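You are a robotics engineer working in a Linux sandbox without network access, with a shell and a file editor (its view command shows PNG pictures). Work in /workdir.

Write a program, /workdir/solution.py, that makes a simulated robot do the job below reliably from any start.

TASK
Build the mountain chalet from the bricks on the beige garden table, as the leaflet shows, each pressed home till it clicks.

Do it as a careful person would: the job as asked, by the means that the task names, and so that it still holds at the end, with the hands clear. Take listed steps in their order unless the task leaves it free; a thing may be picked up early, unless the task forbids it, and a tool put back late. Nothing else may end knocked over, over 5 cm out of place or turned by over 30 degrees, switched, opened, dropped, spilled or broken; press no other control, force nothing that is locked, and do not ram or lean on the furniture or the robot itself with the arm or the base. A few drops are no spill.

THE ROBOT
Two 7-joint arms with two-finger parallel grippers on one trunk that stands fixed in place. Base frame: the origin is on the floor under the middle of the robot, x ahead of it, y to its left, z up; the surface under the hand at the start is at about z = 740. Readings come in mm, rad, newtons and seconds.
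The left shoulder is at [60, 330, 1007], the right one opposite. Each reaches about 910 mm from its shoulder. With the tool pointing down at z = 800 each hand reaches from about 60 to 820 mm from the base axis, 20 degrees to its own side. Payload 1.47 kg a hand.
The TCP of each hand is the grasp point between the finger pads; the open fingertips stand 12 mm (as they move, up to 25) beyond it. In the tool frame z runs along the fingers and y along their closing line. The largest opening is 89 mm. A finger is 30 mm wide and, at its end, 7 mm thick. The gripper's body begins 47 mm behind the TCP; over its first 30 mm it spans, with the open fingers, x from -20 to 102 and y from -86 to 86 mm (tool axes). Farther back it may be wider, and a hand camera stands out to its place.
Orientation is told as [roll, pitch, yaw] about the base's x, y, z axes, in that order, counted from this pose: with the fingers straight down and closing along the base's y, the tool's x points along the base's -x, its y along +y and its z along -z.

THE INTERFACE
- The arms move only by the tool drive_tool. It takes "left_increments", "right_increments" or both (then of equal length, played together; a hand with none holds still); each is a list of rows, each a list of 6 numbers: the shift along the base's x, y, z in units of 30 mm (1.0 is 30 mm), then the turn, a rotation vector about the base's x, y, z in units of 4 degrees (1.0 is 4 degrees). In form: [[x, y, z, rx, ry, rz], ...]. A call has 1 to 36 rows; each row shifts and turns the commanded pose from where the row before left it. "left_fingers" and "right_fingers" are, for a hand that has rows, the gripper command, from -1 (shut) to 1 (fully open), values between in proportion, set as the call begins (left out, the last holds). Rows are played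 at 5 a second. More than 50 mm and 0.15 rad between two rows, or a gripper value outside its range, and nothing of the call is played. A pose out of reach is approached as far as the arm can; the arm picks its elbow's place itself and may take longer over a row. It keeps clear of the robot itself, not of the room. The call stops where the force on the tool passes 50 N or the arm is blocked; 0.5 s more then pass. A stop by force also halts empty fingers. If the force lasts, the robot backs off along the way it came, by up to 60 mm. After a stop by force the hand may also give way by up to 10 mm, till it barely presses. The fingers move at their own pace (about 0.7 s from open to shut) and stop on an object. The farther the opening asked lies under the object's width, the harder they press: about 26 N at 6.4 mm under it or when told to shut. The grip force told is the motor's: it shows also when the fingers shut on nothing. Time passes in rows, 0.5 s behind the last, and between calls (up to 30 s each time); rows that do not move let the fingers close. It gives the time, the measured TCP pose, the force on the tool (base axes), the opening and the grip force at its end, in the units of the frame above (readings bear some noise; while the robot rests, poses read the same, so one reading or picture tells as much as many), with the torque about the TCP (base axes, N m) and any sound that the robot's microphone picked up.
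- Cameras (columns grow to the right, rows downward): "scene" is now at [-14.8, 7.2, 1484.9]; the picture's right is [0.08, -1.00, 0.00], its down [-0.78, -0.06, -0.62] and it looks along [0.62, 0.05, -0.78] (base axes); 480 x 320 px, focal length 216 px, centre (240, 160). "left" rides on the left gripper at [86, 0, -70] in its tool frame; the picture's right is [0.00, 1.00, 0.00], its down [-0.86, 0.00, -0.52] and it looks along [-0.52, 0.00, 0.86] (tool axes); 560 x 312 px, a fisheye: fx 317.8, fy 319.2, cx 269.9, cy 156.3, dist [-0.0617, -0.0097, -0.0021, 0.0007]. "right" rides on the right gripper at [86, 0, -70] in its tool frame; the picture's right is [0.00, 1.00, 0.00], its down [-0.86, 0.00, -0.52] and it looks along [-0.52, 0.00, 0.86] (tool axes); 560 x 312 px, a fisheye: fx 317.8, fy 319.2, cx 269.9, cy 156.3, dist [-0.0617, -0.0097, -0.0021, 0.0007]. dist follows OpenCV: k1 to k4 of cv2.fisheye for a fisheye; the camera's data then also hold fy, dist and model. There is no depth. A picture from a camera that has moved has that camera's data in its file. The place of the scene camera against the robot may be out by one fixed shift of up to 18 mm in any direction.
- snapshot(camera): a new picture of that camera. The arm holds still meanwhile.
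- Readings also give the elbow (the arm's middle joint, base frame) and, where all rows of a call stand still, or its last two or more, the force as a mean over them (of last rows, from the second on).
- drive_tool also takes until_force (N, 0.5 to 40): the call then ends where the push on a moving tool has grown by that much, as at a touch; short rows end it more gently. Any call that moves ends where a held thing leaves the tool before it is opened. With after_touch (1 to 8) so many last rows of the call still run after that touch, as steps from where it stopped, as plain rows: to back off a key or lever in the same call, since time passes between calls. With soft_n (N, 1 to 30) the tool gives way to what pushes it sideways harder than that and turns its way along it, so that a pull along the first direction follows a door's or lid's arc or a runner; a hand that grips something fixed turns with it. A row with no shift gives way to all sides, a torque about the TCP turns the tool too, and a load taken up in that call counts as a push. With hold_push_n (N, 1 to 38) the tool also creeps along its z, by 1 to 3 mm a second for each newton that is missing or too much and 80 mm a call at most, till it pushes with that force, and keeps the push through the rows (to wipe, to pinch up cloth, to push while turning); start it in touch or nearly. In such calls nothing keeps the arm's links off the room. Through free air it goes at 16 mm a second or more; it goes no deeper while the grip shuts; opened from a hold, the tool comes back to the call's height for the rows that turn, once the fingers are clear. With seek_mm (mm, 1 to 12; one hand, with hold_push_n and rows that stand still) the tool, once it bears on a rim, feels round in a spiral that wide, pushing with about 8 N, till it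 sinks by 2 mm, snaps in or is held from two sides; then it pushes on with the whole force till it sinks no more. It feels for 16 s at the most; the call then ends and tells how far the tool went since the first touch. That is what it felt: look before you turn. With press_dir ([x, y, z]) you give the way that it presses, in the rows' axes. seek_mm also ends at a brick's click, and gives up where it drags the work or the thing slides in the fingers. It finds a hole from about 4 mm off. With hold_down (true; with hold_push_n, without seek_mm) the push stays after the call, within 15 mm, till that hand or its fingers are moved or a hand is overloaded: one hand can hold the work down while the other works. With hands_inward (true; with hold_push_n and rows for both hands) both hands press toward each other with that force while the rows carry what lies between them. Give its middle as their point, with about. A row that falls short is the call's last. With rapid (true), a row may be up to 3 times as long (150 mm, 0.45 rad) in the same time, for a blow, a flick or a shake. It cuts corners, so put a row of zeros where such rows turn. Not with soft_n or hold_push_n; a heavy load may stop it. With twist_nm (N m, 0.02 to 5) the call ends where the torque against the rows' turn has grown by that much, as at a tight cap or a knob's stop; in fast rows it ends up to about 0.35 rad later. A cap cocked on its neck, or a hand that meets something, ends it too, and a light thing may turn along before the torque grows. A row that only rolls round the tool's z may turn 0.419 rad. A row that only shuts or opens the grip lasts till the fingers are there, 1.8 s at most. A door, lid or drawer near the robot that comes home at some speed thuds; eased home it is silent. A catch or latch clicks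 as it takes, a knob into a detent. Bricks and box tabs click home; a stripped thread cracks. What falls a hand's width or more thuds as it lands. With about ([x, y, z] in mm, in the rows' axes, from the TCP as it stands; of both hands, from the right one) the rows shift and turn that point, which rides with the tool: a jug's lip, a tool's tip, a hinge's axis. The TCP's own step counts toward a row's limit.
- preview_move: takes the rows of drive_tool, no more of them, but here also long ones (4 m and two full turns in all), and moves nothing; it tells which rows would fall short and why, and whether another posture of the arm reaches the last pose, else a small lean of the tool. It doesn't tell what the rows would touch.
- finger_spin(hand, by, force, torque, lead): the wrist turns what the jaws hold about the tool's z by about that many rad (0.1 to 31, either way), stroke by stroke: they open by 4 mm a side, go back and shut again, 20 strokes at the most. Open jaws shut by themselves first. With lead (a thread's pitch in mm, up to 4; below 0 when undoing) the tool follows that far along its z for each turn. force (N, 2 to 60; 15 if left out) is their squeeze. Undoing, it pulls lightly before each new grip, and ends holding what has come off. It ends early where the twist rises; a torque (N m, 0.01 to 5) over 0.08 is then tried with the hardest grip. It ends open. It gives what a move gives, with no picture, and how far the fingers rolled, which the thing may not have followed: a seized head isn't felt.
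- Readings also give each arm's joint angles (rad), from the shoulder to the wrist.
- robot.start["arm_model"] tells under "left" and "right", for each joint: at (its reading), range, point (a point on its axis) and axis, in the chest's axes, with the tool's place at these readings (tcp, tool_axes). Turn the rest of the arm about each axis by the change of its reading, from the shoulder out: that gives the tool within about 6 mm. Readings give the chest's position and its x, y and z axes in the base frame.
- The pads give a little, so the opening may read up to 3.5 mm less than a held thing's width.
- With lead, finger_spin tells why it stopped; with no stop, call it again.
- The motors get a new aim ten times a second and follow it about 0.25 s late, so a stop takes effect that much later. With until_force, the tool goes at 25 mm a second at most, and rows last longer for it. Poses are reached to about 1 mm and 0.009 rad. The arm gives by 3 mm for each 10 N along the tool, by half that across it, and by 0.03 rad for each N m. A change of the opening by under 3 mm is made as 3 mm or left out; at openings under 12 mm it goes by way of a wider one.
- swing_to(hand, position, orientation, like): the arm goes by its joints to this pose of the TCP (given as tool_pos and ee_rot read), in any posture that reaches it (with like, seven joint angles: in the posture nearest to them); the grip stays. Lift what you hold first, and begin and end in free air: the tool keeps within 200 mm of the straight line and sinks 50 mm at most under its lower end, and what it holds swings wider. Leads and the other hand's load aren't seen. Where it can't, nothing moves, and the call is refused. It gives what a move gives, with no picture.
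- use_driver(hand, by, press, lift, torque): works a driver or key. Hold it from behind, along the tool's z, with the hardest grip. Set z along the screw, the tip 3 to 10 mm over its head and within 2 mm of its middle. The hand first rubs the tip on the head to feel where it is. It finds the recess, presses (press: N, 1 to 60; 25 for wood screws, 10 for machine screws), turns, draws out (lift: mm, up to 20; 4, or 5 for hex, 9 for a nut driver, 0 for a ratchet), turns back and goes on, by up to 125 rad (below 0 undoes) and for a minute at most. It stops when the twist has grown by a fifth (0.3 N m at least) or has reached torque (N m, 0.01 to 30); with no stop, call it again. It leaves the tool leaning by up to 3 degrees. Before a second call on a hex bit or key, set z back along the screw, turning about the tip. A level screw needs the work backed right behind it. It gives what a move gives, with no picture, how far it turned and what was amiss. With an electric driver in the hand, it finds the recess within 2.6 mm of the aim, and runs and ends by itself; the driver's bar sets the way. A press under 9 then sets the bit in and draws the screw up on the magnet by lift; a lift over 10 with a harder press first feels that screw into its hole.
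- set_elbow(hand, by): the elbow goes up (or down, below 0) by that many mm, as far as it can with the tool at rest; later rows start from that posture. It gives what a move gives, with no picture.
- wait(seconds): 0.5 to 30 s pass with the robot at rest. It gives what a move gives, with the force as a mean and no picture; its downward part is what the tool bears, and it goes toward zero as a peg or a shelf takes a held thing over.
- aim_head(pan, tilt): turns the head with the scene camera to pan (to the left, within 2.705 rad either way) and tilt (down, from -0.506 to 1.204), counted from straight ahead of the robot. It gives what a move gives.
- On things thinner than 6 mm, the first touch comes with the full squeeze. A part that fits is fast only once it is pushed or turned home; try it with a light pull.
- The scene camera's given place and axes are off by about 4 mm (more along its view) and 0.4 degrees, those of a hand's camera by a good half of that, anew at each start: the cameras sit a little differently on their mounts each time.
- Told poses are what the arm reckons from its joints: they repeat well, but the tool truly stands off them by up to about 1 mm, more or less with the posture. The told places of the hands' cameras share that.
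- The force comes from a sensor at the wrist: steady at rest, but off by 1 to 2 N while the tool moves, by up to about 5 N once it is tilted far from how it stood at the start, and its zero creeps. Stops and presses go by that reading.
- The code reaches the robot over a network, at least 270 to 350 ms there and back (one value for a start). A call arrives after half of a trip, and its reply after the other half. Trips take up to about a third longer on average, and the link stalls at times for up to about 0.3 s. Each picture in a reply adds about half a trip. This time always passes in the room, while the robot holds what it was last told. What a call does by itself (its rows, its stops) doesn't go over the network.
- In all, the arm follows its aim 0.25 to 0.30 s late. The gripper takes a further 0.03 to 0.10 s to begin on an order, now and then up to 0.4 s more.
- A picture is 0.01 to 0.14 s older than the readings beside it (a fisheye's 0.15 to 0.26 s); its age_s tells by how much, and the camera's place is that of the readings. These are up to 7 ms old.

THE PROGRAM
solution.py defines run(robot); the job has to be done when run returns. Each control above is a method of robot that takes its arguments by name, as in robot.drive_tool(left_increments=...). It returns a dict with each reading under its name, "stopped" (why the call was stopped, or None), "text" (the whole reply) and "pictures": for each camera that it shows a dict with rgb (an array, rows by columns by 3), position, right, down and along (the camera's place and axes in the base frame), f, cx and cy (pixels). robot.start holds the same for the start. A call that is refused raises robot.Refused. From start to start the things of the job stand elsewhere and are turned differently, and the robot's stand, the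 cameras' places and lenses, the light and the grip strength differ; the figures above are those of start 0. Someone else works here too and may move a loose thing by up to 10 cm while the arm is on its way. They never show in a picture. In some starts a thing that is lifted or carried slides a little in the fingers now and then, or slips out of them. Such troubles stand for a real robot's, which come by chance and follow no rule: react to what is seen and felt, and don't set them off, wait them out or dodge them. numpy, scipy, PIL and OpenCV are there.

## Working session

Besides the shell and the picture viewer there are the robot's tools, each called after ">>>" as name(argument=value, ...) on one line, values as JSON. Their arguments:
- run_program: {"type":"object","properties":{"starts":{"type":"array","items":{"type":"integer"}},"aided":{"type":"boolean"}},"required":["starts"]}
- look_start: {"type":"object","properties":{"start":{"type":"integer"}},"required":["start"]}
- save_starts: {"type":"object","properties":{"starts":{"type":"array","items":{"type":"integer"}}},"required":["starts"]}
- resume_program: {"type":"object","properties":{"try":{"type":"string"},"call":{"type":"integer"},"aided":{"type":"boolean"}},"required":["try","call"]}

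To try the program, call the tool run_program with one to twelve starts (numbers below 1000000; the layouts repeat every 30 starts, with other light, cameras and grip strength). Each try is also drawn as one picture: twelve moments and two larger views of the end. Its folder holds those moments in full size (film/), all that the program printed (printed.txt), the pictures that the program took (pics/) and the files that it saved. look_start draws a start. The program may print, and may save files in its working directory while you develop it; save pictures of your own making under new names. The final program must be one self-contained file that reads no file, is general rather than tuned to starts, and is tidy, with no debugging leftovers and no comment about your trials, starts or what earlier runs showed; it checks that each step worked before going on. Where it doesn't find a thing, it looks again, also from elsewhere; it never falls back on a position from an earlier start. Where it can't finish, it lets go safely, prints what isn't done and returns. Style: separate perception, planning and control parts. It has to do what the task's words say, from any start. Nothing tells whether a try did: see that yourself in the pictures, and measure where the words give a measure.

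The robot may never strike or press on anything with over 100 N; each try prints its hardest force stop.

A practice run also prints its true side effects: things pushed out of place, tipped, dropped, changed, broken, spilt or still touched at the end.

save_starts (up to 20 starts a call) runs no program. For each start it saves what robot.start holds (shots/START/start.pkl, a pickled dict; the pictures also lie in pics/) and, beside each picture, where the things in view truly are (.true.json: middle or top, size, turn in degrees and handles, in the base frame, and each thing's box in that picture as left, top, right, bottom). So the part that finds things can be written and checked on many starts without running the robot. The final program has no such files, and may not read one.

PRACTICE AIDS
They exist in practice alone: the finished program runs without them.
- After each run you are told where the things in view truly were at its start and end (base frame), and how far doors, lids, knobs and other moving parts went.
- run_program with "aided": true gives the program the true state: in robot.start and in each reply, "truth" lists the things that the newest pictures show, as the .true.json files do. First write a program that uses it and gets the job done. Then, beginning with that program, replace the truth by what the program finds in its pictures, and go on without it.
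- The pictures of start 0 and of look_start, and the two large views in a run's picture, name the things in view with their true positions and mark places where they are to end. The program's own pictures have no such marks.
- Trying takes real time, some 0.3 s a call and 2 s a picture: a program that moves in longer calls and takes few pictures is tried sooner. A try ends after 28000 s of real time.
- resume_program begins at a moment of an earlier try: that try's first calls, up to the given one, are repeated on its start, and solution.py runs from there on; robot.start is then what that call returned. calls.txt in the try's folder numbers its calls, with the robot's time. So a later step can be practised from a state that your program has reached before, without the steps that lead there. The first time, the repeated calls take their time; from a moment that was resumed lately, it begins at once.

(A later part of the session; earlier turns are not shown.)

```bash
cd /workdir && cat src/b_camera.py src/c_fit.py dev/debug.py dev/util2.py dev/presses.py dev/fills.sh
```

```text
# ---------------------------------------------------------------------------------------------
# Perception
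# ---------------------------------------------------------------------------------------------


def camera_pose(picture):
    axes = np.array([picture["right"], picture["down"], picture["along"]], float).T
    return Pose(np.array(picture["position"], float), Rotation.from_matrix(axes).as_matrix())


class Lens:
    """Maps between pixels and directions in the camera's own frame."""

    def __init__(self, picture):
        self.focal = np.array([picture["f"], picture.get("fy", picture["f"])])
        self.centre = np.array([picture["cx"], picture["cy"]])
        self.fisheye = picture.get("dist")
        rows, columns = picture["rgb"].shape[:2]
        self.rays = self._rays(np.dstack(np.meshgrid(np.arange(columns), np.arange(rows))))

    def _spread(self, angle):
        return 1 + angle ** 2 * np.polyval(self.fisheye[::-1], angle ** 2)

    def _rays(self, pixels):
        plane = (pixels - self.centre) / self.focal
        if self.fisheye is None:
            return unit(np.dstack([plane, np.ones(plane.shape[:2])]))
        angle = radius = np.linalg.norm(plane, axis=-1)
        for _ in range(10):
            angle = radius / self._spread(angle)
        return np.dstack([unit(plane) * np.sin(angle)[..., None], np.cos(angle)])

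    def project(self, points):
        if self.fisheye is None:
            return self.centre + self.focal * points[..., :2] / np.maximum(points[..., 2:], 1.0)
        radius = np.maximum(np.hypot(points[..., 0], points[..., 1]), 1e-9)
        angle = np.minimum(np.arctan2(radius, points[..., 2]), 1.5)
        scale = angle * self._spread(angle) / radius
        return self.centre + self.focal * points[..., :2] * scale[..., None]


def finger_outlines(opening):
    """Convex pieces, in the tool frame, that cover what the hand's camera sees of its fingers."""
    tip, pad = fingertip_reach(opening), opening / 2
    sections = (((tip, 10, pad, pad + 7), (tip - 18, 16, pad, pad + 8)),
                ((tip - 16, 16, pad, pad + 12), (tip - 38, 16, pad, pad + 13)),
                ((tip - 32, 17, pad + 3, pad + 20), (tip - 55, 17, pad - 3, pad + 42)))
    return [np.array([(sign * x, side * y, z) for z, x, *ys in piece for y in ys for sign in (-1, 1)])
            for piece in sections for side in (-1, 1)]


COLOURS = ("table", "grey", "brown", "red", "yellow", "green", "blue", "other")
LABEL = {name: index for index, name in enumerate(COLOURS)}


def label_colours(redness, blueness, lightness):
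    """Names each pixel's colour from the logarithms of its ratios to the table's colour."""
    neutral = (blueness > 0.09) & (redness < 0.25 * blueness - 0.06) & (redness > -0.3)
    rules = (
        ("green", (redness + 0.5 * blueness < -0.3) & (blueness < 0.15)),
        ("blue", blueness > 0.42),
        ("yellow", (blueness < -0.3) & (redness > 0.08)),
        ("red", (redness > 0.52) | ((redness + blueness > 0.3) & (redness > 0.1) & (lightness > -0.7))),
        ("brown", (lightness < -0.6) & (redness > 0.03) & (redness + 0.4 * blueness > 0.1)),
        ("grey", neutral),
        ("table", (abs(redness) < 0.14) & (abs(blueness) < 0.16)),
    )
    return np.select([rule for _, rule in rules], [LABEL[name] for name, _ in rules], LABEL["other"])


class View:
    """One picture with its camera, its colours named, and the fingers masked out."""

    def __init__(self, picture, lens, camera, tool=None, opening=0.0, table_colour=None):
        self.lens, self.camera, self.tool, self.opening = lens, camera, tool, opening
        self.rgb = cv2.GaussianBlur(picture["rgb"].astype(np.float32), (0, 0), 0.7)
        self.size = np.array(self.rgb.shape[1::-1])
        self.fingers = np.zeros(self.rgb.shape[:2], bool)
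        if tool is not None:
            for piece in finger_outlines(opening):
                self.fingers |= self.fill(tool.outward(piece))
        self.table_colour = self._table_colour(table_colour)
        ratios = np.log((self.rgb + 8) / (self.table_colour + 8))
        red, green, blue = np.moveaxis(ratios, -1, 0)
        lightness = (red + green + blue) / 3
        self.labels = label_colours(red - green, blue - green, lightness)
        self.bareness = self.coloured("table") * np.clip((lightness + 0.75) / 0.4, 0, 1)
        self.whiteness = lightness + 2 * (red - blue)

    def _table_colour(self, expected):
        """The commonest warm hue where the table lies, or the commonest near the one expected."""
        ground = self.on_plane(TABLE_Z)[::3, ::3]
        pixels = self.rgb[::3, ::3]
        hues = np.log((pixels[..., ::2] + 8) / (pixels[..., 1:2] + 8))
        usable = ~self.fingers[::3, ::3] & (pixels[..., 1] > 40)
        if expected is None:
            usable &= (abs(ground[..., 0] - 620) < 130) & (abs(ground[..., 1]) < 480)
        else:
            usable &= np.linalg.norm(hues - np.log((expected[::2] + 8) / (expected[1] + 8)), axis=-1) < 0.09
        if usable.sum() < 200:
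            return np.median(pixels.reshape(-1, 3), axis=0) if expected is None else expected
        hues, pixels = hues[usable], pixels[usable]
        common = np.median(hues, axis=0)
        for width in (0.12, 0.06, 0.04):
            gaps = np.linalg.norm(hues - common, axis=-1)
            alike = gaps <= max(width, np.percentile(gaps, 10))
            common = hues[alike].mean(0)
        return np.median(pixels[alike], axis=0)

    def coloured(self, colour):
        """The pixels of a colour. White and grey count as one: only whole bricks tell them apart."""
        return self.labels == LABEL["grey" if colour == "white" else colour]

    def evidence(self, mask, usable):
        """For a brick in this mask: 1 on it, -1 on the table or plate, 0 where it may be hidden."""
        return np.where(mask, 1.0, -self.bareness - self.coloured("green")) * usable

    def project(self, points):
        return self.lens.project(self.camera.inward(points))

    def on_plane(self, height, where=slice(None)):
        """Where the rays of the pixels meet a level plane."""
        rays = self.lens.rays[where] @ self.camera.axes.T
        return self.camera.origin + rays * (height - self.camera.origin[2]) / np.minimum(rays[..., 2:], -0.02)

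    def fill(self, points):
        """The mask of the convex outline of these points."""
        mask = np.zeros(self.rgb.shape[:2], np.uint8)
        outline = cv2.convexHull(np.round(16 * np.clip(self.project(points), -2000, 2000)).astype(np.int32))
        return cv2.fillConvexPoly(mask, outline, 1, shift=4).astype(bool)

    def read(self, image, pixels):
        columns, rows = np.moveaxis(np.clip(np.round(pixels).astype(int), 0, self.size - 1), -1, 0)
        return image[rows, columns]

    def frames(self, pixels):
        return ((pixels >= 2) & (pixels < self.size - 2)).all(-1)

    def shows(self, pixels):
        return self.frames(pixels) & ~self.read(self.fingers, pixels)

    def unhidden(self, points, parts):
        clear = np.ones(len(points), bool)
        for part in parts:
            clear[clear] = ~part.kind.shape.hides(part.pose.inward(self.camera.origin),
                                                  part.pose.inward(points[clear]))
        return clear

    def sees(self, points, parts):
        """Which points are in the picture and hidden neither by the fingers nor by the parts."""
        pixels = self.project(points)
        in_tool = self.tool.inward(points)
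        between_pads = (abs(in_tool[:, 1]) < self.opening / 2 + 1.5) & (in_tool[:, 2] < 40)
        return (self.shows(pixels) | self.frames(pixels) & between_pads) & self.unhidden(points, parts)


class HandCamera:
    """Makes views of a hand camera's pictures, with what has been learnt of its mount."""

    def __init__(self, picture, tool):
        self.lens = Lens(picture)
        self.told_mount = self.mount = tool.inverse() @ camera_pose(picture)
        self.table_colour = None

    def view(self, picture, opening):
        tool = camera_pose(picture) @ self.told_mount.inverse()
        return View(picture, self.lens, tool @ self.mount, tool, opening, self.table_colour)


class Track:
    """The edges of a rigid group of parts that one view should show, and where it does show them."""

    def __init__(self, view, parts, pose, blockers=()):
        self.view = view
        strokes = np.vstack([part.pose.outward(part.kind.shape.strokes) for part in parts])
        polarity = np.concatenate([part.kind.shape.polarity for part in parts])
        scene = [*blockers, *(part.within(pose) for part in parts)]
        placed = pose.outward(strokes)
        seen = view.sees(placed[:, ::2].reshape(-1, 3), scene).reshape(-1, 3).all(1)
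        scale = view.lens.focal[0] / np.linalg.norm(placed[:, 2] - view.camera.origin, axis=-1)
        seen &= (polarity >= 0) | (scale > 1.2)
        self.strokes, self.polarity, self.scale = strokes[seen], polarity[seen], scale[seen]
        self.found = self.normals = self.weights = None

    def pixels(self, relative):
        """The strokes' middles in the picture, given the parts' pose in the camera's frame."""
        return self.view.lens.project(relative.outward(self.strokes[:, 2]))

    def contrast(self, relative, offsets):
        """How strongly the colour changes across each stroke, at these offsets in pixels."""
        points = self.view.lens.project(relative.outward(self.strokes))
        along = unit(np.gradient(points, axis=1))
        normals = np.stack([-along[..., 1], along[..., 0]], -1)
        self.normals = normals[:, 2]
        steps = np.concatenate([offsets[:1] - (1.0, 0.5), offsets, offsets[-1:] + (0.5, 1.0)])
        probes = (points[:, :, None] + normals[:, :, None] * steps[:, None]).astype(np.float32)
        probes = probes.reshape(len(points), -1, 2)
        colours = cv2.remap(self.view.rgb, probes[..., 0], probes[..., 1], cv2.INTER_LINEAR,
                            borderMode=cv2.BORDER_REPLICATE)
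        colours = colours.reshape(len(points), -1, len(steps), 3).mean(1)
        change = (colours[:, 3:-1] - colours[:, 1:-3]) / (colours.mean((1, 2), keepdims=True) + 25)
        grey = change.sum(-1) / np.sqrt(3)
        plain = np.sqrt(grey ** 2 + 4 * np.maximum((change ** 2).sum(-1) - grey ** 2, 0))
        return np.where(self.polarity[:, None] == 0, plain, np.maximum(self.polarity[:, None] * grey, 0))

    def search(self, relative, reach):
        """Looks for each stroke's edge up to reach mm to either side."""
        widths = np.clip(reach * self.scale, 1.5, 12.0)
        offsets = np.arange(-np.ceil(widths.max()) - 1, np.ceil(widths.max()) + 1.1, 0.5)
        contrast = self.contrast(relative, offsets)
        before, middle, after = contrast[:, :-2], contrast[:, 1:-1], contrast[:, 2:]
        nearness = np.maximum(1 - 0.7 * (offsets[1:-1] / widths[:, None]) ** 2, 0)
        merit = np.where((middle > before) & (middle >= after), middle * nearness, 0)
        best = np.arange(len(merit)), merit.argmax(1)
        curve = np.minimum(before[best] - 2 * middle[best] + after[best], -1e-6)
        offset = offsets[1:-1][best[1]] + np.clip(0.25 * (before[best] - after[best]) / curve, -0.25, 0.25)
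        self.found = self.pixels(relative) + self.normals * offset[:, None]
        strength = np.where(merit[best] > 0, middle[best], 0)
        self.weights = strength ** 2 / (strength ** 2 + 0.06 ** 2)

    def misses(self, relative):
        return ((self.pixels(relative) - self.found) * self.normals).sum(-1)

    def support(self, relative):
        """The share of the strokes that lie on an edge of the picture."""
        if len(self.strokes) < 8:
            return 0.0
        self.search(relative, 1.0)
        slack = np.maximum(0.45 * self.scale, 0.6)
        return float(np.mean(self.weights * np.exp(-0.5 * (self.misses(relative) / slack) ** 2)))


def adjust(tracks, relatives, spreads, reaches, start=None):
    """Finds the parameters that lay the tracks on their pictures' edges.

    relatives(parameters) gives each track's pose in its camera's frame. The parameters are
    expected within spreads of zero; those with no spread stay as they are.
    """
    spreads = np.asarray(spreads, float)
    values = np.zeros(len(spreads)) if start is None else np.array(start, float)
    free = np.flatnonzero(spreads > 0)
    used = [index for index, track in enumerate(tracks) if len(track.strokes) >= 8]
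    if not used:
        return values

    def misses(parameters):
        poses = relatives(parameters)
        return np.concatenate([tracks[index].misses(poses[index]) for index in used])

    scale = np.concatenate([tracks[index].scale for index in used])
    for reach in reaches:
        poses = relatives(values)
        for index in used:
            tracks[index].search(poses[index], reach)
        weights = np.concatenate([tracks[index].weights for index in used])
        miss = misses(values)
        slopes = np.array([misses(values + 0.05 * step) - miss for step in np.eye(len(values))[free]]).T / 0.05
        slack = np.maximum(0.35 * reach * scale, 0.5)
        change = np.zeros(len(free))
        for _ in range(5):
            trust = 0.5 * weights / (1 + ((miss + slopes @ change) / slack) ** 2) ** 2
            normal = slopes.T @ (slopes * trust[:, None]) + np.diag(spreads[free] ** -2)
            change = -np.linalg.solve(normal, slopes.T @ (trust * miss) + values[free] / spreads[free] ** 2)
        values[free] += change
    return values


def fit_pose(views, parts, guess, spreads, reaches, blockers=(), start=None):
    """Fits a rigid group of parts to the edges in the views; gives its pose and its support."""
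    first = guess if start is None else guess.nudged(start)
    tracks = [Track(view, parts, first, blockers) for view in views]

    def relatives(change):
        return [view.camera.inverse() @ guess.nudged(change) for view in views]

    change = adjust(tracks, relatives, spreads, reaches, start)
    supports = [track.support(relative) for track, relative in zip(tracks, relatives(change))]
    counts = [len(track.strokes) + 1e-6 for track in tracks]
    return guess.nudged(change), float(np.average(supports, weights=counts))


# ---- dev only: logging wrappers ----
import time as _time, pickle as _pickle, traceback as _tb
np.set_printoptions(precision=2, suppress=True, linewidth=200)
_LOG = open("log.txt", "w"); _PICS = []; _B = [None]; _T0 = _time.time(); _STAT = {}
def _log(*a):
    print(*a, file=_LOG); _LOG.flush()
_print = print
def print(*a, **k):
    if "file" not in k: _log("PRINT", *a)
    _print(*a, **k)
def _ps(p): return "None" if p is None else f"{p.origin.round(1)} y{p.yaw:.1f}"
def _ts(side, p): return f"{side[0]} {p.origin.round(1)} h{heading_of(p):.0f} tw{twist_of(side,p):.0f} ln{180-p.tilt:.0f} st{stretch_of(side,p):.0f}"
def _wrap(owner, name, after=None, before=None):
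    f = owner[name] if isinstance(owner, dict) else getattr(owner, name)
    def g(*a, **k):
        if before: before(*a, **k)
        t = _time.process_time(); r = f(*a, **k); dt = _time.process_time() - t
        _STAT[name] = _STAT.get(name, 0) + dt
        if after: after(r, dt, *a, **k)
        return r
    if isinstance(owner, dict): owner[name] = g
    else: setattr(owner, name, g)
def _drv(r, dt, s, steps, opening=None, **k):
    R = s.reading; st = np.sum(steps, 0); _STAT["calls"] = _STAT.get("calls", 0) + 1
    extra = [l for l in R["text"].split("\n") if any(w in l for w in ("heard", "short", "stopped", "left the"))]
    _log(f"    t{R['t']:.0f} n{len(steps)} d{st[:3].round(1)} -> {_ts(s.side, s.tool)} F{np.array(R[s.side+'_ft_force'])} op{s.opening} q{np.degrees(R[s.side+'_joint angles'])[[0,1,2,6]].round().astype(int).tolist()}", k.get("until_force", ""), extra or "")
_wrap(Arm, "_drive", _drv)
_wrap(Arm, "swing_to", lambda r, dt, s, g, p: _log(f"    t{s.reading['t']:.0f} swing {_ts(s.side, s.tool)} q{np.degrees(s.reading[s.side+'_joint angles']).round()} real {_time.time()-_T0:.0f}", s.reading.get("stopped")))
_TR = [None, []]
def _snapshot(s, camera):
    o = s.robot.snapshot(camera=camera); _TR[0] = o.get("truth"); return o["pictures"][camera]
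Builder.snapshot = _snapshot
def _snap(r, dt, s, cam):
    arm = s.arms.get(cam)
    _PICS.append(dict({k: v for k, v in r.items()}, truth=_TR[0], hand=cam, opening=arm and arm.opening, mount=arm and (s.cameras[cam].mount.origin, s.cameras[cam].mount.axes), built=len(s.world.built) if s.world else 0,
                      site=s.world and s.world.site and (s.world.site.origin, s.world.site.yaw), held=s.grip and (s.grip.held.kind.name, s.grip.held.pose.origin, s.grip.held.pose.axes)))
    news = [t for t in _TR[0] or [] if not any(t["name"] == u["name"] and np.linalg.norm(np.subtract(t["centre"], u["centre"])) < 6 for u in _TR[1])]
    _TR[1] += news
    _log(f"  PIC {len(_PICS)-1} {cam}", *([f"TRUE {t['name'].replace('two-by-three ','')} {t['centre']} y{t['yaw']} tilt{t['tilt']};" for t in news] if len(_PICS) > 5 else []))
_wrap(Builder, "snapshot", _snap)
_wrap(SiteFinder, "track", lambda r, dt, s, g: _log(f"  track {_ps(r.pose)} tilt{r.pose.tilt:.2f} sup{r.support:.2f} agr{r.agreement:.2f} shown{r.shown:.2f} moved{g.step_to(r.pose)[[0,1,2,5]]} {dt:.1f}s"))
_wrap(SiteFinder, "search", lambda r, dt, s: _log(f"  search {_ps(r.pose)} sup{r.support:.2f} agr{r.agreement:.2f} shown{r.shown:.2f} {dt:.1f}s" if r else "  search none"))
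_wrap(globals(), "fit_held", lambda r, dt, v, k, e, b=(): _log(f"  held d{e.step_to(r[0])} sup{r[1]:.2f} {dt:.1f}s"))
_wrap(globals(), "calibrate_mount", lambda r, dt, t, s, m, site: _log(f"  calib n{len(t)} {m.step_to(r)}", np.array([site.step_to(a @ r @ b)[[0,1,2,5]] for a, b in zip(t, s)]).round(1).tolist()))
_wrap(globals(), "plan_route", lambda r, dt, side, a, b, *x: _log(f"  route {_ts(side,b)} n{r and len(r)} {dt:.1f}s"))
_wrap(World, "observe", lambda r, dt, s, v, *a: _log(f"  observe {dt:.1f}s n{len(s.sightings)} lost{s.site_lost} new:", [f"{q.part.kind.name.split()[0]}{q.part.pose.origin[:2].round().astype(int).tolist()}{'' if q.part.upright else 'T'} m{q.merit:.2f} d{q.doubt:.0f}" for q in s.sightings if q.view is v]))
def _mv(r, dt, s, seat, *a):
    if r: _log(f"MOVE {r.brick.kind.name} {_ps(r.brick.pose)} grip {_ts(r.grip.side, r.grip.tool)} op{r.grip.opening:.0f} slop{r.grip.slop} -> {'seat %d' % CHALET.index(r.seat) if r.seat else 'stage'} {_ts(r.grip.side, r.release)} {dt:.1f}s")
    else: _log(f"MOVE none for {seat.kind.name} {dt:.1f}s", [f"{q.kind.name}{q.pose.origin[:2].round()}" for q in s.world.loose])
_wrap(Planner, "next_move", _mv)
_wrap(Planner, "better_site", lambda r, dt, s, x: _log(f"BETTER {_ps(s.world.site)} -> {_ps(r)} {dt:.1f}s"))
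def _meas(r, dt, s, seat):
    e = r.step_to(s.arm.tool); ax = s.world.site.axes
    _log(f"  MEAS seat{CHALET.index(seat)} err uvz{(e[:3] @ ax)} rot{e[3:] @ ax}")
_wrap(Builder, "measure", _meas)
_CL = [None]
def _loc(r, dt, s, view, held=None, **k):
    if _CL[0] and r and held is None and s.built:
        e = (r @ s.built[-1].pose).step_to(_CL[0]); _log(f"  AFTER held-minus-seat in tool xyz {e[:3] @ view.tool.axes} rot{e[3:] @ view.tool.axes}")
    _CL[0] = None
_wrap(World, "locate_site", _loc)
def _prs(r, dt, s, lo, hard):
    _CL[0] = r and _B[0].grip and s.tool @ _B[0].grip.held.pose
    _log(f"  PRESS click={r} z-lowest {s.tool.origin-lo}"); _STAT["press%s" % r] = _STAT.get("press%s" % r, 0) + 1
_wrap(Arm, "press", _prs)
for _n in ("pick", "set_down", "fill", "press_from_above", "recover", "draw_site_nearer", "search", "calibrate"):
    _wrap(Builder, _n, before=lambda *a, _n=_n, **k: (_log("==", _n), _STAT.__setitem__("n_" + _n, _STAT.get("n_" + _n, 0) + 1)))
_wrap(Builder, "__init__", lambda r, dt, s, robot: _B.__setitem__(0, s))
_run = run
def run(robot):
    try: _run(robot)
    except Exception: print(_tb.format_exc()[-1500:])
    b = _B[0]
    _pickle.dump(dict(pics=_PICS, start={k: v for k, v in robot.start.items()}, leaflet=b.world and (b.world.table.leaflet.pose.origin, b.world.table.leaflet.pose.yaw)), open("data.pkl", "wb"))
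    print(f"built {len(b.world.built) if b.world else 0} pics {len(_PICS)} real {_time.time()-_T0:.0f}s cpu {_time.process_time():.0f}s", {k: v for k, v in _STAT.items() if isinstance(v, int)})
from util import *
def run_data(name): return pickle.load(open(f'/workdir/runs/{name}/data.pkl','rb'))
KINDS={k.name:k for k in LOOSE_KINDS}
def run_view(D,i):
    p=D['pics'][i]
    if p['hand']=='scene': return View(p,Lens(p),camera_pose(p))
    key=('cam',p['hand'])
    if key not in D:
        s=D['start'];h=p['hand'];tool=Pose(np.array(s[h+'_tool_pos']),Rotation.from_euler('xyz',s[h+'_ee_rot']).as_matrix()@FINGERS_DOWN)
        c=D[key]=HandCamera(s['pictures'][h],tool);c.table_colour=c.view(D['pics'][1 if h=='left' else 3],88.8).table_colour
    c=D[key];c.mount=Pose(*p['mount']);return c.view(p,p['opening'])
def run_world(D,i):
    if 'table' not in D: D['table']=Table([run_view(D,k) for k in range(5)])
    p=D['pics'][i];w=World(D['table']);w.built=list(CHALET[:p['built']])
    if p['site']: w.site=Pose.flat(*p['site'][0],p['site'][1]);w.site_lost=False
    return w
def held_of(p): return p['held'] and Part(KINDS[p['held'][0]],Pose(*p['held'][1:]))
def show(D,idx,cols=2,scale=1):
    ims=[]
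    for i in idx:
        im=np.ascontiguousarray(D['pics'][i]['rgb'][::-1,::-1,::-1] if D['pics'][i]['hand']!='scene' else D['pics'][i]['rgb'][...,::-1]);cv2.putText(im,str(i),(5,305),0,0.5,(0,255,255),1);ims.append(im)
    mont(ims,cols,'/workdir/v/m.png',scale)
if __name__=='__main__': show(run_data(sys.argv[1]),[int(a) for a in sys.argv[2].split(',')],int(sys.argv[3]) if len(sys.argv)>3 else 2,float(sys.argv[4]) if len(sys.argv)>4 else 1)
import re,sys,glob,numpy as np
np.set_printoptions(precision=1,suppress=True,linewidth=200)
num=lambda s:np.array(s.split(),float)
def presses(path):
    rows=[];meas=None;yaw=0;n=0;held=None;out=[]
    for l in open(path):
        if m:=re.search(r't\d+ n(\d+) d\[(.*?)\] -> (\w) \[(.*?)\] h(-?\d+).*F\[(.*?)\]',l): rows.append((num(m[2]),num(m[4]),num(m[6]),float(m[5]),'click' in l))
        elif m:=re.search(r'track \[.*?\] y(-?[\d.]+)',l): yaw=float(m[1])
        elif m:=re.search(r'held d\[(.*?)\] sup([\d.]+)',l): held=(num(m[1]),float(m[2]))
        elif m:=re.search(r'MEAS seat(\d+) err uvz\[(.*?)\] rot\[(.*?)\]',l): meas=(int(m[1]),num(m[2]),num(m[3]));rows=[]
        elif '== fill' in l: n=0
        elif '== press_from' in l: n=-9;rows=[]
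        elif m:=re.search(r'PRESS click=(\w+) z-lowest \[(.*?)\]',l):
            home=rows[-1][1]-num(m[2])+[0,0,2 if n>=0 else 3];out.append(dict(seat=meas[0],n=n,home=home,rows=rows,click=m[1]=='True',yaw=yaw,meas=meas,held=held,after=None));n+=1
        elif m:=re.search(r'AFTER.*xyz \[(.*?)\] rot\[(.*?)\]',l): out[-1]['after']=(num(m[1]),num(m[2]))
    return out
if __name__=='__main__':
  for path in sorted(glob.glob(f'/workdir/runs/{sys.argv[1]}*/log.txt')):
    for p in presses(path):
        R=p['rows'];h=np.radians(R[-1][3]);A=np.array([[-np.cos(h),-np.sin(h)],[-np.sin(h),np.cos(h)]])
        f=[r[2][2] for r in R];z=[r[1][2]-p['home'][2] for r in R]
        i=next((k for k,x in enumerate(f) if x>0.9),0);j=next((k for k,x in enumerate(f) if x>4),i)
        if len(sys.argv)>2 and p['click'] and p['n']==0: continue
        print(path.split('/')[3][9:],f"s{p['seat']:2d} n{p['n']} {'ok' if p['click'] else 'XX'} touch{A@(R[i][1]-p['home'])[:2]}",' '.join(f'{z[k]:.1f}@{f[k]:.0f}' for k in range(i,len(R)-1)),'|',p['after'][0] if p['after'] else '')
#!/bin/bash
# usage: fills.sh run from to
sed -n "$2,$3p" /workdir/runs/$1/log.txt | sed -E 's/ h-?[0-9]+ tw-?[0-9]+ ln([0-9]+) st[0-9]+/ ln\1/; s/ q\[.*[0-9]\]//; s/ [0-9.]+s$//; s/ +/ /g; s/\[ /[/g' | cut -c1-${4:-190}
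```

```bash
cd /workdir && sed -i "s|out.append(dict(seat=meas\[0\],n=n,home=home,rows=rows,click=m\[1\]=='True',yaw=yaw,meas=meas,held=held,after=None));n+=1|out.append(dict(seat=meas[0],n=n,home=home,rows=rows,click=m[1]=='True',yaw=yaw,meas=meas,held=held,after=None));n+=1;rows=[]|" dev/presses.py && python dev/presses.py 013 | grep ' n0 ' | cut -c1-150
```

```text
61 s 0 n0 ok touch[0.  0.5] 3.6@2 3.4@6 3.1@10 2.9@13 0.5@14 -0.2@18 -1.6@19 | [-0.5 -0.1  1.5]
61 s 1 n0 ok touch[-0.4 -0.2] 3.3@3 3.0@8 2.8@12 2.6@16 -0.3@15 | [-0.1  0.  -0.2]
61 s 2 n0 ok touch[-0.2  0.1] 3.6@3 3.6@7 3.6@10 3.4@15 -1.4@12 -1.4@17 -2.6@20 | [-1.   0.2  2.2]
61 s 3 n0 ok touch[0.3 0.7] 3.4@2 3.2@7 2.9@13 2.8@17 -0.1@17 | [-0.6  0.9  0.3]
61 s 4 n0 ok touch[-0.8 -0.3] 3.7@2 3.4@6 3.0@12 2.7@16 0.2@16 | [0.3 0.4 0. ]
61 s 5 n0 ok touch[-0.   0.5] 2.9@2 2.7@6 2.5@10 2.2@13 -0.6@13 | [-0.8  0.4  0.7]
61 s 6 n0 ok touch[-0.5  0.1] 4.2@2 4.1@4 3.3@8 3.1@12 0.7@14 0.3@18 | [-0.2  0.4 -0.4]
61 s 7 n0 ok touch[ 0.8 -0.2] 3.5@2 3.1@7 2.7@13 0.4@14 -0.4@19 -2.9@19 | [-1.4  0.3  2.3]
61 s 8 n0 ok touch[-0.3  0.1] 2.5@2 2.0@7 -0.7@7 | [ 0.1  0.6 -0.1]
61 s 9 n0 XX touch[-0.1  0.2] 3.4@4 3.5@9 3.2@12 1.8@15 -0.2@17 -7.8@11 | 
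62 s 0 n0 ok touch[-0.4  0.3] 3.4@2 3.2@7 3.0@11 2.8@15 0.1@15 -0.0@19 -0.1@24 | [-0.4  0.3  0.1]
62 s 1 n0 XX touch[-0.5  0.1] 4.1@2 4.0@7 4.0@10 4.0@14 3.9@19 3.8@22 3.5@25 3.4@29 1.3@30 1.1@34 -3.2@49 | 
63 s 0 n0 ok touch[0.1 0.1] 4.5@4 4.5@11 4.2@17 -0.5@13 | [0.3 1.  0. ]
63 s 1 n0 ok touch[ 0.2 -0.8] 3.2@3 2.9@6 2.6@13 -0.1@14 -0.2@20 | [-0.2  0.  -0.2]
63 s 2 n0 ok touch[0.  0.5] 3.3@2 2.9@9 2.5@14 0.0@16 -0.3@23 -1.5@26 | [-1.1  1.   1.4]
63 s 3 n0 XX touch[0.4 0.3] 5.0@2 4.9@7 4.4@14 4.0@19 3.8@24 2.6@27 2.3@32 1.6@39 | 
63 s 4 n0 ok touch[-0.5 -0.4] 3.3@2 2.8@6 -0.2@6 | [ 0.3  0.3 -0.5]
63 s 5 n0 ok touch[0.3 0.9] 3.5@2 3.0@10 1.6@13 0.5@17 0.1@22 -1.0@26 | [0.4 0.5 0.5]
63 s 6 n0 ok touch[ 0.1 -0.2] 3.2@4 3.1@9 2.6@15 -0.2@15 | [-0.3 -0.1 -0.4]
63 s 7 n0 ok touch[ 0.6 -0.2] 2.8@3 2.4@11 1.9@16 -0.4@16 -0.5@22 -1.6@26 | [-1.2  0.6  1.1]
63 s 8 n0 XX touch[-0.2 -0.2] 4.2@2 4.2@7 4.2@14 3.2@16 1.9@18 0.3@20 -0.2@24 -9.0@17 | 
64 s 0 n0 ok touch[-0.1 -0. ] 3.2@2 2.9@7 2.8@12 1.4@15 0.0@19 -0.1@23 -1.3@27 | [-0.7  0.2  0.5]
64 s 1 n0 ok touch[-0.1  0.3] 3.0@2 2.7@7 2.5@10 2.2@15 -0.5@16 -0.7@21 | [-0.5  0.1  0.2]
64 s 2 n0 ok touch[0.6 0.7] 3.8@2 3.5@8 3.0@12 0.7@12 0.7@17 0.3@22 -0.7@25 | [-1.1  0.2  0.2]
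64 s 3 n0 ok touch[ 0.9 -0.3] 3.8@3 3.5@7 3.3@11 3.1@18 0.4@17 0.3@22 -0.4@25 | [-0.1  0.7 -0.2]
64 s 4 n0 ok touch[-0.3 -0.3] 3.1@1 3.0@4 2.8@7 2.4@13 -0.1@13 -0.1@18 | [-0.5 -0.2 -0.2]
64 s 5 n0 ok touch[0.1 0.5] 3.1@3 2.9@6 2.6@12 0.2@12 0.1@19 -0.1@22 -1.0@27 | [-1.   0.2  0.5]
64 s 6 n0 XX touch[0.2 0. ] 4.3@2 4.3@7 4.3@12 4.1@17 3.9@21 3.1@27 1.8@28 0.4@31 -0.0@35 -0.5@38 | 
64 s 7 n0 ok touch[ 0.1 -0. ] 3.5@4 3.2@8 2.9@13 0.7@14 0.6@20 0.1@24 -1.5@28 | [-0.4  0.7  1. ]
64 s 8 n0 XX touch[ 0.2 -0. ] 3.6@3 3.6@9 3.6@12 3.6@16 2.1@19 0.6@21 -0.5@23 -8.4@18 | 
65 s 0 n0 ok touch[ 0.3 -0.8] 3.4@3 3.2@6 3.1@9 2.8@12 0.2@13 0.0@17 -0.1@21 -0.9@24 | [ 0.8  0.1 -0.6]
65 s 1 n0 XX touch[ 1.3 -0.1] 4.0@3 4.0@6 4.0@11 4.1@14 3.2@18 2.8@22 2.6@26 0.2@27 -0.0@32 -0.3@36 | 
66 s 0 n0 ok touch[0.1 0.2] 3.5@2 3.0@7 3.0@10 2.6@14 0.0@16 0.0@19 -0.6@24 | [ 0.1 -0.   0.6]
66 s 1 n0 ok touch[-0.3 -0.4] 3.4@2 3.3@6 3.0@11 2.6@14 0.2@15 0.1@19 -0.1@23 | [-0.8  0.6  0.1]
66 s 2 n0 ok touch[-0.1  0.4] 2.9@3 2.6@7 2.4@11 2.2@14 -0.3@16 -0.3@19 -0.8@23 | [-0.7 -0.5  0.2]
66 s 3 n0 ok touch[ 0.6 -0.3] 3.1@1 2.9@4 2.7@8 2.4@12 2.3@14 -0.4@16 | [-0.9 -0.3  0.3]
66 s 4 n0 ok touch[ 0.4 -0.1] 3.2@1 3.2@3 1.4@6 0.2@8 | [-0.5  0.6 -0.3]
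66 s 5 n0 XX touch[-0.   0.6] 4.4@2 4.3@6 4.3@10 4.4@14 3.8@17 3.5@22 3.4@24 2.8@28 0.2@30 0.1@33 0.1@38 | 
66 s 6 n0 ok touch[-0.6 -0.2] 3.4@3 3.2@6 2.9@11 2.5@15 0.0@15 | [-1.1  0.2  0.4]
66 s 7 n0 ok touch[-0.2  0.3] 3.0@3 2.6@7 2.5@12 2.2@14 -0.4@14 -0.5@19 -0.9@24 -1.6@27 | [-1.4 -0.2  1. ]
66 s 8 n0 ok touch[ 0.1 -0.5] 2.4@3 2.0@6 -0.7@5 | [-1.3  0.2  0.6]
66 s 9 n0 ok touch[0.6 0.3] 3.5@2 3.3@7 3.1@10 3.0@13 -1.4@12 -1.5@16 | [-0.   0.1  0.4]
66 s10 n0 ok touch[-0.3  0.2] 4.1@3 3.8@6 3.3@10 3.1@14 0.7@14 0.6@18 0.5@21 -0.3@26 | [-0.4  0.5  0.7]
66 s11 n0 ok touch[ 0.2 -0.1] 3.8@2 3.5@6 3.3@10 0.5@12 0.3@16 | [-0.8 -0.1 -0.2]
66 s12 n0 ok touch[0.2 0.6] 3.8@2 3.6@7 3.5@10 3.3@14 -1.1@14 | [-0.1 -0.2  0.1]
66 s13 n0 XX touch[-0.3 -0.4] 4.3@3 4.3@6 4.2@11 4.3@15 3.4@19 3.2@23 2.9@27 0.9@28 -0.4@32 -0.6@36 | 
66 s14 n0 XX touch[0.2 0. ] 4.1@2 4.1@8 3.8@13 3.8@15 3.1@18 1.9@21 1.4@24 1.3@27 0.6@31 -5.8@26 | 
66 s14 n0 XX touch[0.2 0.6] 4.2@2 4.2@6 4.2@9 4.2@13 4.2@17 2.6@20 1.9@22 1.8@26 1.1@30 -9.7@19 | 
66 s14 n0 ok touch[-0.3 -0.3] 3.8@2 3.8@3 3.7@8 3.7@10 3.8@15 3.7@18 2.2@20 1.8@23 1.6@29 0.2@30 -2.2@31 | [-0.7 -1.3  2.3]
66 s15 n0 ok touch[0.3 0. ] 8.2@6 8.1@8 8.2@12 8.2@14 8.3@16 8.1@18 7.9@23 7.1@24 6.1@27 | 
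67 s 0 n0 ok touch[-0.3  0.8] 3.6@3 3.5@6 3.3@10 3.1@13 0.3@13 | [-0.2 -0.2 -0.8]
67 s 1 n0 ok touch[ 0.3 -0.1] 3.4@3 3.2@5 3.0@9 2.9@13 0.3@14 0.1@19 | [-1.1  0.2 -0.7]
67 s 2 n0 ok touch[0.1 0.4] 4.1@3 4.1@7 4.2@11 4.2@15 4.0@19 3.0@22 2.9@26 -2.3@22 | [-0.5 -0.2  1.6]
67 s 3 n0 ok touch[-0.1 -0.1] 3.1@2 2.8@6 2.7@11 2.6@14 2.3@17 -0.4@19 | [-0.2 -0.4  0.3]
67 s 4 n0 ok touch[ 0.1 -0.1] 3.4@2 3.1@7 3.0@11 2.7@15 -0.1@14 | [-1.2  0.2 -0.3]
67 s 5 n0 ok touch[-0.1 -0. ] 2.5@2 2.1@6 1.8@9 1.7@13 -0.9@15 -1.0@18 -1.1@21 | [-1.5 -0.7  0.9]
67 s 6 n0 ok touch[ 0.7 -0.5] 3.6@3 3.2@6 3.1@10 2.9@14 0.6@15 0.5@19 0.3@22 -0.1@27 -0.6@30 | [-1.4 -1.  -0.1]
67 s 7 n0 ok touch[0.1 0.5] 3.0@2 2.6@7 2.6@10 2.2@14 -0.6@14 | [-1.3 -0.7  0.5]
67 s 8 n0 ok touch[0.5 0.3] 3.3@2 3.1@3 2.2@7 -0.4@9 | [-1.8  0.1  0.7]
67 s 9 n0 ok touch[-0.4  0.1] 2.7@2 2.3@5 0.6@6 -0.2@9 | [-0.7 -0.9 -0. ]
67 s10 n0 ok touch[-0.6  1.2] 4.8@1 3.6@3 3.6@8 3.3@11 3.1@15 0.1@16 | [-0.3 -0.5  0.1]
67 s11 n0 ok touch[-0.7  0.2] 2.8@2 2.6@6 2.4@11 2.1@14 -0.5@15 | [-0.1 -0.5 -0. ]
67 s12 n0 XX touch[0.2 0.2] 3.8@3 3.7@6 3.7@11 3.7@14 3.7@19 2.9@21 2.4@26 2.2@30 1.2@33 -0.3@35 -10.1@27 | 
68 s 0 n0 ok touch[0.2 0.3] 3.8@3 3.5@7 2.8@13 1.0@14 0.9@18 -0.3@23 | [-0.7  0.3 -0.1]
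68 s 1 n0 ok touch[ 0.2 -0.4] 3.7@2 3.4@7 3.2@11 2.4@15 0.5@16 0.4@21 -0.7@23 | [-0.5  0.7  0.7]
68 s 2 n0 ok touch[-0.   0.1] 2.8@1 2.5@6 2.4@9 2.2@12 -0.5@13 -0.6@17 -0.8@21 | [-2.2  0.1  0.5]
68 s 3 n0 ok touch[-0.6  1.1] 3.3@2 3.3@4 3.0@8 2.8@12 0.1@13 0.0@18 -0.5@24 | [-0.2  0.2 -0.1]
68 s 4 n0 ok touch[-0.4 -0. ] 3.4@2 3.1@6 2.9@11 0.1@13 -0.0@17 -0.1@20 -0.8@25 | [-0.2  0.9  0. ]
68 s 5 n0 ok touch[-0.1  0.1] 3.4@1 3.0@7 2.8@10 2.6@15 -0.6@16 | [-1.3  0.1  0.1]
68 s 6 n0 ok touch[-0.2  0.3] 3.9@3 3.6@8 3.4@12 1.2@14 0.8@20 0.3@24 | [ 0.2  0.5 -0.5]
68 s 7 n0 ok touch[0.1 0.1] 4.0@4 3.5@8 3.1@15 0.6@16 0.5@21 -0.4@25 | [-1.  -0.2  0.1]
68 s 8 n0 ok touch[-0.  0.] 3.0@2 2.1@7 -0.3@8 -0.4@14 | [-0.3  0.2  0.4]
68 s 9 n0 ok touch[-0.3  0.1] 3.0@2 2.7@6 0.2@7 | [-1.8 -0.1  0.2]
68 s10 n0 ok touch[-0.3 -0.5] 5.2@1 4.9@1 5.9@1 4.9@1 3.9@1 3.4@5 3.1@10 2.7@16 0.3@16 0.2@23 -0.6@28 | [-0.9  0.3  0.3]
68 s11 n0 ok touch[0.1 0. ] 3.6@2 3.2@7 2.9@11 2.4@14 0.3@16 0.1@20 -0.7@22 | [-0.3  0.3  0.2]
68 s12 n0 ok touch[-0.4  0.6] 3.9@3 4.0@8 4.0@11 4.1@15 3.4@18 2.3@20 1.5@22 0.9@26 -2.7@24 | [2.8 0.3 3.4]
68 s13 n0 ok touch[-0.  -0.2] 4.1@2 3.7@7 3.3@10 2.6@13 0.7@17 0.6@19 -0.3@22 | [-0.   0.5 -0. ]
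68 s14 n0 XX touch[0.2 0.3] 3.9@4 3.9@8 3.8@14 3.7@19 2.0@21 1.7@26 -0.3@29 -2.1@32 | 
68 s14 n0 ok touch[-0.2  0.4] 5.5@1 5.6@1 4.4@1 3.3@3 3.1@8 2.8@12 0.1@14 0.0@20 -0.5@23 | [-0.9  0.1  0.2]
68 s15 n0 ok touch[ 0.6 -0.3] 4.4@2 4.1@4 3.4@9 0.7@10 | [-0.4  0.4 -0.4]
69 s 0 n0 XX touch[0.8 0.3] 4.4@1 4.4@3 4.4@10 4.4@12 4.4@17 4.0@20 3.8@23 3.7@28 2.3@31 1.3@33 0.9@37 | 
70 s 0 n0 ok touch[ 0.1 -0. ] 3.4@3 2.8@7 2.5@13 2.3@16 -0.2@16 | [0.2 0.5 0.2]
70 s 1 n0 XX touch[0.7 0.1] 4.5@4 4.5@7 4.6@13 3.9@17 3.5@21 3.3@25 2.1@29 1.6@32 1.2@37 | 
84 s 0 n0 ok touch[ 0.3 -0. ] 3.4@2 3.2@7 3.0@11 2.6@14 0.1@15 | [-0.2  0.4 -0.6]
84 s 1 n0 XX touch[ 0.5 -0.1] 4.2@3 4.3@8 4.2@10 4.2@16 4.0@20 3.5@23 3.4@26 2.8@31 -0.2@31 -0.5@35 | 
89 s 0 n0 ok touch[0.3 0.4] 3.8@2 3.7@6 3.5@9 3.2@12 0.8@14 0.7@19 0.6@23 -0.0@26 | [ 1.7  2.2 -0.7]
89 s 1 n0 XX touch[ 0.1 -0.6] 3.9@3 3.9@7 3.9@11 4.0@14 4.0@18 3.5@21 3.0@25 2.9@30 1.7@32 1.4@36 | 
```

```bash
cd /workdir && for r in 62 63 64 65 66 69 70 84 89; do echo "## $r"; grep -n -A6 'PRESS click=False' runs/013_start$r/log.txt | grep -E 'held|track|MEAS' | head -3 | sed -E 's/ +/ /g' | cut -c1-150;  grep -n -B22 -m1 'PRESS click=False' runs/013_start$r/log.txt | grep -E 'held|track|MEAS' | tail -3 | sed -E 's/ +/ /g; s/^/   before /' | cut -c1-150; done
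```

```text
## 62
147- held d[-0.09 -0.11 -3.51 -0.09 0.81 0.08] sup0.83 0.0s
148- track [629.5 -17.2 739.6] y-78.3 tilt0.09 sup0.17 agr0.64 shown0.79 moved[-9.73 22.35 -0.43 2.46] 0.1s
   before 125- held d[-0.02 0.01 -0.04 0. -0.1 -0.01] sup0.92 0.0s
   before 126- track [639.2 -39.5 740.2] y-80.8 tilt0.10 sup0.86 agr0.81 shown0.59 moved[-0.2 0.12 0.19 0.04] 0.1s
   before 127- MEAS seat1 err uvz[-0.19 0.72 6.96] rot[-0.33 0.32 -0.2 ]
## 63
226- held d[-0.77 0.2 -2.83 0.07 -0.83 -0.04] sup0.68 0.0s
227- track [ 505.6 -210.3 740.1] y-124.9 tilt0.17 sup0.61 agr0.83 shown0.80 moved[-0.04 -0.08 0.15 0.46] 0.1s
228- MEAS seat3 err uvz[-0.1 0.39 4.55] rot[ 0.24 -0.9 -0.08]
   before 208- held d[ 0.07 0.03 -0.03 -0.03 0.08 0.03] sup0.77 0.0s
   before 209- track [ 505.6 -210.2 740.3] y-125.3 tilt0.16 sup0.63 agr0.79 shown0.82 moved[-0.15 0.01 0.25 -0.02] 0.1s
   before 210- MEAS seat3 err uvz[-0.43 -0.4 7.26] rot[-0.27 0.12 0.33]
## 64
361- held d[-1.56 -0.04 -3.69 0.02 -1.61 -0.02] sup0.82 0.2s
362- track [525.9 -8.6 740. ] y-155.8 tilt0.09 sup0.78 agr0.95 shown0.81 moved[0.12 1.43 0.01 0. ] 0.1s
363- MEAS seat6 err uvz[0.82 0.22 2.04] rot[-0.31 -1.63 0.08]
   before 344- held d[-0.64 0.13 0.37 0.04 -0.57 -0.03] sup0.72 0.0s
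   before 345- track [525.8 -10.1 740.1] y-155.8 tilt0.16 sup0.71 agr0.86 shown0.83 moved[-0.07 0.09 0.06 0.08] 0.1s
   before 346- MEAS seat6 err uvz[0.24 0.37 6.68] rot[-0.01 -0.6 0.09]
## 65
150- held d[-0.61 -0.06 -3.53 -0.02 -2.7 0.01] sup0.82 0.0s
151- track [617.6 62.1 740.1] y-19.7 tilt0.14 sup0.68 agr0.85 shown0.61 moved[-0.77 0.22 0.06 -0.04] 0.1s
152- MEAS seat1 err uvz[2.35 0.3 3.35] rot[ 0.11 2.5 -0.12]
   before 132- held d[-0.15 0.08 -0.01 0.03 -0.26 -0.03] sup0.78 0.0s
   before 133- track [618.4 61.9 740. ] y-19.7 tilt0.05 sup0.75 agr0.92 shown0.65 moved[-14.49 4.67 0.01 0.2 ] 0.1s
   before 134- MEAS seat1 err uvz[15.65 -0.02 7.39] rot[-0.28 0.5 -0.15]
## 66
344- held d[-0.13 0.26 -3.61 0.08 0.47 -0.04] sup0.71 0.0s
345- track [646.3 43.8 740.4] y-107.6 tilt0.16 sup0.84 agr0.99 shown0.48 moved[0.5 0.24 0.38 0.15] 0.1s
346- MEAS seat5 err uvz[0.87 0.37 3.07] rot[-0.11 0.36 -0.14]
   before 322- held d[-0.26 -0.07 0.08 -0.05 -0.38 0.05] sup0.77 0.0s
   before 323- track [645.8 43.6 740.4] y-107.8 tilt0.12 sup0.83 agr0.91 shown0.52 moved[ 0.33 0.28 0.42 -0.04] 0.1s
   before 324- MEAS seat5 err uvz[0.18 0.14 6.36] rot[-0.08 -0.46 -0.06]
## 69
106- held d[-0.3 0.17 -3.29 0.06 -0.97 -0.05] sup0.83 0.0s
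107- track [651.3 -95.6 740.2] y-101.2 tilt0.12 sup0.83 agr0.99 shown0.74 moved[-0.74 -0.9 0.15 -0.01] 0.1s
108- MEAS seat0 err uvz[-1.71 0.82 4.68] rot[-0.11 -1.15 -0.05]
   before 85- held d[ 0.06 -0.05 -0.33 0. -0.5 -0.01] sup0.84 0.0s
   before 86- track [652. -94.7 740.2] y-101.2 tilt0.14 sup0.74 agr0.94 shown0.78 moved[0.39 0.07 0.17 0.05] 0.1s
   before 87- MEAS seat0 err uvz[-0.06 -0.39 6.94] rot[ 0.02 -0.54 -0.06]
## 70
137- held d[-0.31 -0.11 -2.99 -0.05 -2.32 0.05] sup0.79 0.0s
138- track [624.8 178.7 740.2] y-49.5 tilt0.19 sup0.69 agr0.85 shown0.62 moved[ 0.21 0. 0.16 -0.1 ] 0.1s
139- MEAS seat1 err uvz[ 1.62 -0.11 3.88] rot[ 0.03 2.14 -0.18]
   before 120- held d[-0.59 -0. 0.33 -0.01 -0.54 0.01] sup0.80 0.0s
   before 121- track [624.6 178.7 740.3] y-49.4 tilt0.05 sup0.77 agr0.91 shown0.66 moved[-10.58 12.28 0.35 -0. ] 0.1s
   before 122- MEAS seat1 err uvz[15.34 -0.11 6.99] rot[0.08 0.98 0.1 ]
## 84
176- held d[-0.74 -0.04 -4.19 -0.06 -2.74 0.07] sup0.85 0.0s
177- track [635.1 25.6 740.4] y-57.0 tilt0.15 sup0.70 agr0.85 shown0.60 moved[-0.8 -1.19 0.4 -0.26] 0.1s
178- MEAS seat1 err uvz[0.32 0.32 3.17] rot[-0.14 2.62 0.08]
   before 157- held d[-0.46 0.03 0.23 -0.03 -0.48 0.04] sup0.88 0.0s
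   before 158- track [635.9 26.8 740.2] y-56.7 tilt0.10 sup0.75 agr0.93 shown0.63 moved[-8.57 13.36 0.19 -0.16] 0.1s
   before 159- MEAS seat1 err uvz[15.77 0.25 7.28] rot[-0.36 0.64 -0.19]
## 89
159- held d[ 0.07 -0.13 -2.76 -0.08 -0.84 0.04] sup0.72 0.0s
160- track [642.4 -9.9 739.7] y-116.5 tilt0.02 sup0.68 agr0.88 shown0.61 moved[-0.09 0.22 -0.31 0.06] 0.1s
161- MEAS seat1 err uvz[0.51 0.97 4.37] rot[-0.09 1.03 0.02]
   before 141- held d[-0.82 0.1 0.47 -0. -0.65 0.01] sup0.74 0.0s
   before 142- track [642.5 -10.1 739.8] y-116.6 tilt0.05 sup0.75 agr0.94 shown0.70 moved[ 7.04 14.6 -0.23 -0.04] 0.1s
   before 143- MEAS seat1 err uvz[15.2 -0.45 6.68] rot[ 0.07 0.44 -0.41]
```

```bash
cd /workdir && grep -nE 'track|MEAS|PIC|PRESS|MOVE|search' runs/013_start65/log.txt | sed -n 18,52p | sed -E 's/ +/ /g' | cut -c1-170
```

```text
48: PIC 10 left
49: track [635.3 55.2 736.6] y-19.7 tilt0.28 sup0.88 agr0.95 shown0.95 moved[ 2.62 0.69 -3.41 -0.05] 0.1s
52: PIC 11 left
53: track [630. 52.3 736.4] y-19.6 tilt0.05 sup0.27 agr1.00 shown0.93 moved[-5.24 -2.97 -3.58 0.11] 0.1s
54: search [632.6 59.2 736.7] y160.3 sup0.86 agr0.99 shown0.91 0.4s
57: PIC 12 left
58: track [630.7 57.5 736.6] y-19.7 tilt0.10 sup0.85 agr0.99 shown0.89 moved[-1.84 -1.69 -3.37 -0. ] 0.0s
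64:MOVE brown brick [ 619. -116.2 740. ] y82.7 grip r [ 619. -116.2 770.7] h-97 tw62 ln0 st523 op62 slop0.0 -> seat 0 r [635.8 64.5 777.1] h-200 tw-54 ln0 st622 0.0s
70: PIC 13 right
72:MOVE brown brick [ 618.6 -115.8 740. ] y82.3 grip r [ 618.6 -115.8 770.7] h-98 tw61 ln0 st522 op62 slop0.0 -> seat 0 r [635.8 64.5 777.1] h-200 tw-54 ln0 st622 0.0s
81: PIC 14 right TRUE brown brick [635.0, 64.0, 790.0] y71.0 tilt0;
83: track [633. 57.4 739.8] y-19.8 tilt0.04 sup0.92 agr0.95 shown0.82 moved[-0.16 0.43 -0.24 -0.15] 0.1s
84: MEAS seat0 err uvz[-1.36 -0.71 31.51] rot[0.1 0.3 0.38]
86: PIC 15 right TRUE brown brick [637.0, 63.0, 766.0] y70.0 tilt1;
88: track [633. 57.1 740.1] y-19.8 tilt0.08 sup0.84 agr0.92 shown0.75 moved[-0.03 -0.21 0.1 -0.02] 0.1s
89: MEAS seat0 err uvz[ 0.49 -0.71 7.45] rot[ 0.33 -0.21 -0.04]
103: PRESS click=True z-lowest [-0.18 0.17 2.05]
106: PIC 16 right TRUE brown brick [636.0, 64.0, 758.0] y70.0 tilt0;
107: track [632.7 57.2 739.6] y-20.0 tilt0.03 sup0.86 agr0.84 shown0.91 moved[-0.26 0.03 -0.36 -0.21] 0.1s
109:MOVE grey brick [579.2 473.8 740. ] y162.3 grip l [577.8 474.2 770.7] h-198 tw-33 ln0 st462 op62 slop0.0 -> seat 1 l [604. 76.2 777.1] h-200 tw5 ln0 st525 0.0s
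115: PIC 17 left
117:MOVE grey brick [578.6 474.4 740. ] y162.2 grip l [577.2 474.8 770.7] h-198 tw-33 ln0 st461 op62 slop0.0 -> seat 1 l [604. 76.2 777.1] h-200 tw5 ln0 st525 0.0s
126: PIC 18 left TRUE grey brick [602.0, 77.0, 789.0] y70.0 tilt1;
128: track [632.9 57.2 740. ] y-19.9 tilt0.08 sup0.86 agr0.74 shown0.65 moved[0.19 0.06 0.04 0.14] 0.1s
129: MEAS seat1 err uvz[-5.3 0.4 30.74] rot[0.38 0.03 0.02]
131: PIC 19 left TRUE grey brick [606.0, 75.0, 766.0] y70.0 tilt0;
133: track [618.4 61.9 740. ] y-19.7 tilt0.05 sup0.75 agr0.92 shown0.65 moved[-14.49 4.67 0.01 0.2 ] 0.1s
134: MEAS seat1 err uvz[15.65 -0.02 7.39] rot[-0.28 0.5 -0.15]
148: PRESS click=False z-lowest [ 1.43 -0.19 1.89]
149: PIC 20 left TRUE grey brick [593.0, 80.0, 762.0] y70.0 tilt2;
151: track [617.6 62.1 740.1] y-19.7 tilt0.14 sup0.68 agr0.85 shown0.61 moved[-0.77 0.22 0.06 -0.04] 0.1s
152: MEAS seat1 err uvz[2.35 0.3 3.35] rot[ 0.11 2.5 -0.12]
169: PRESS click=False z-lowest [ 2.01 -0.51 4.95]
170: PIC 21 left
172: track [616.7 62.7 740.1] y-19.7 tilt0.04 sup0.68 agr0.87 shown0.61 moved[-0.94 0.61 0.08 0.04] 0.1s
```

```bash
cd /workdir/dev && python util2.py 013_start65 16,18,19,20 2 1
```

```text
(no output)
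```

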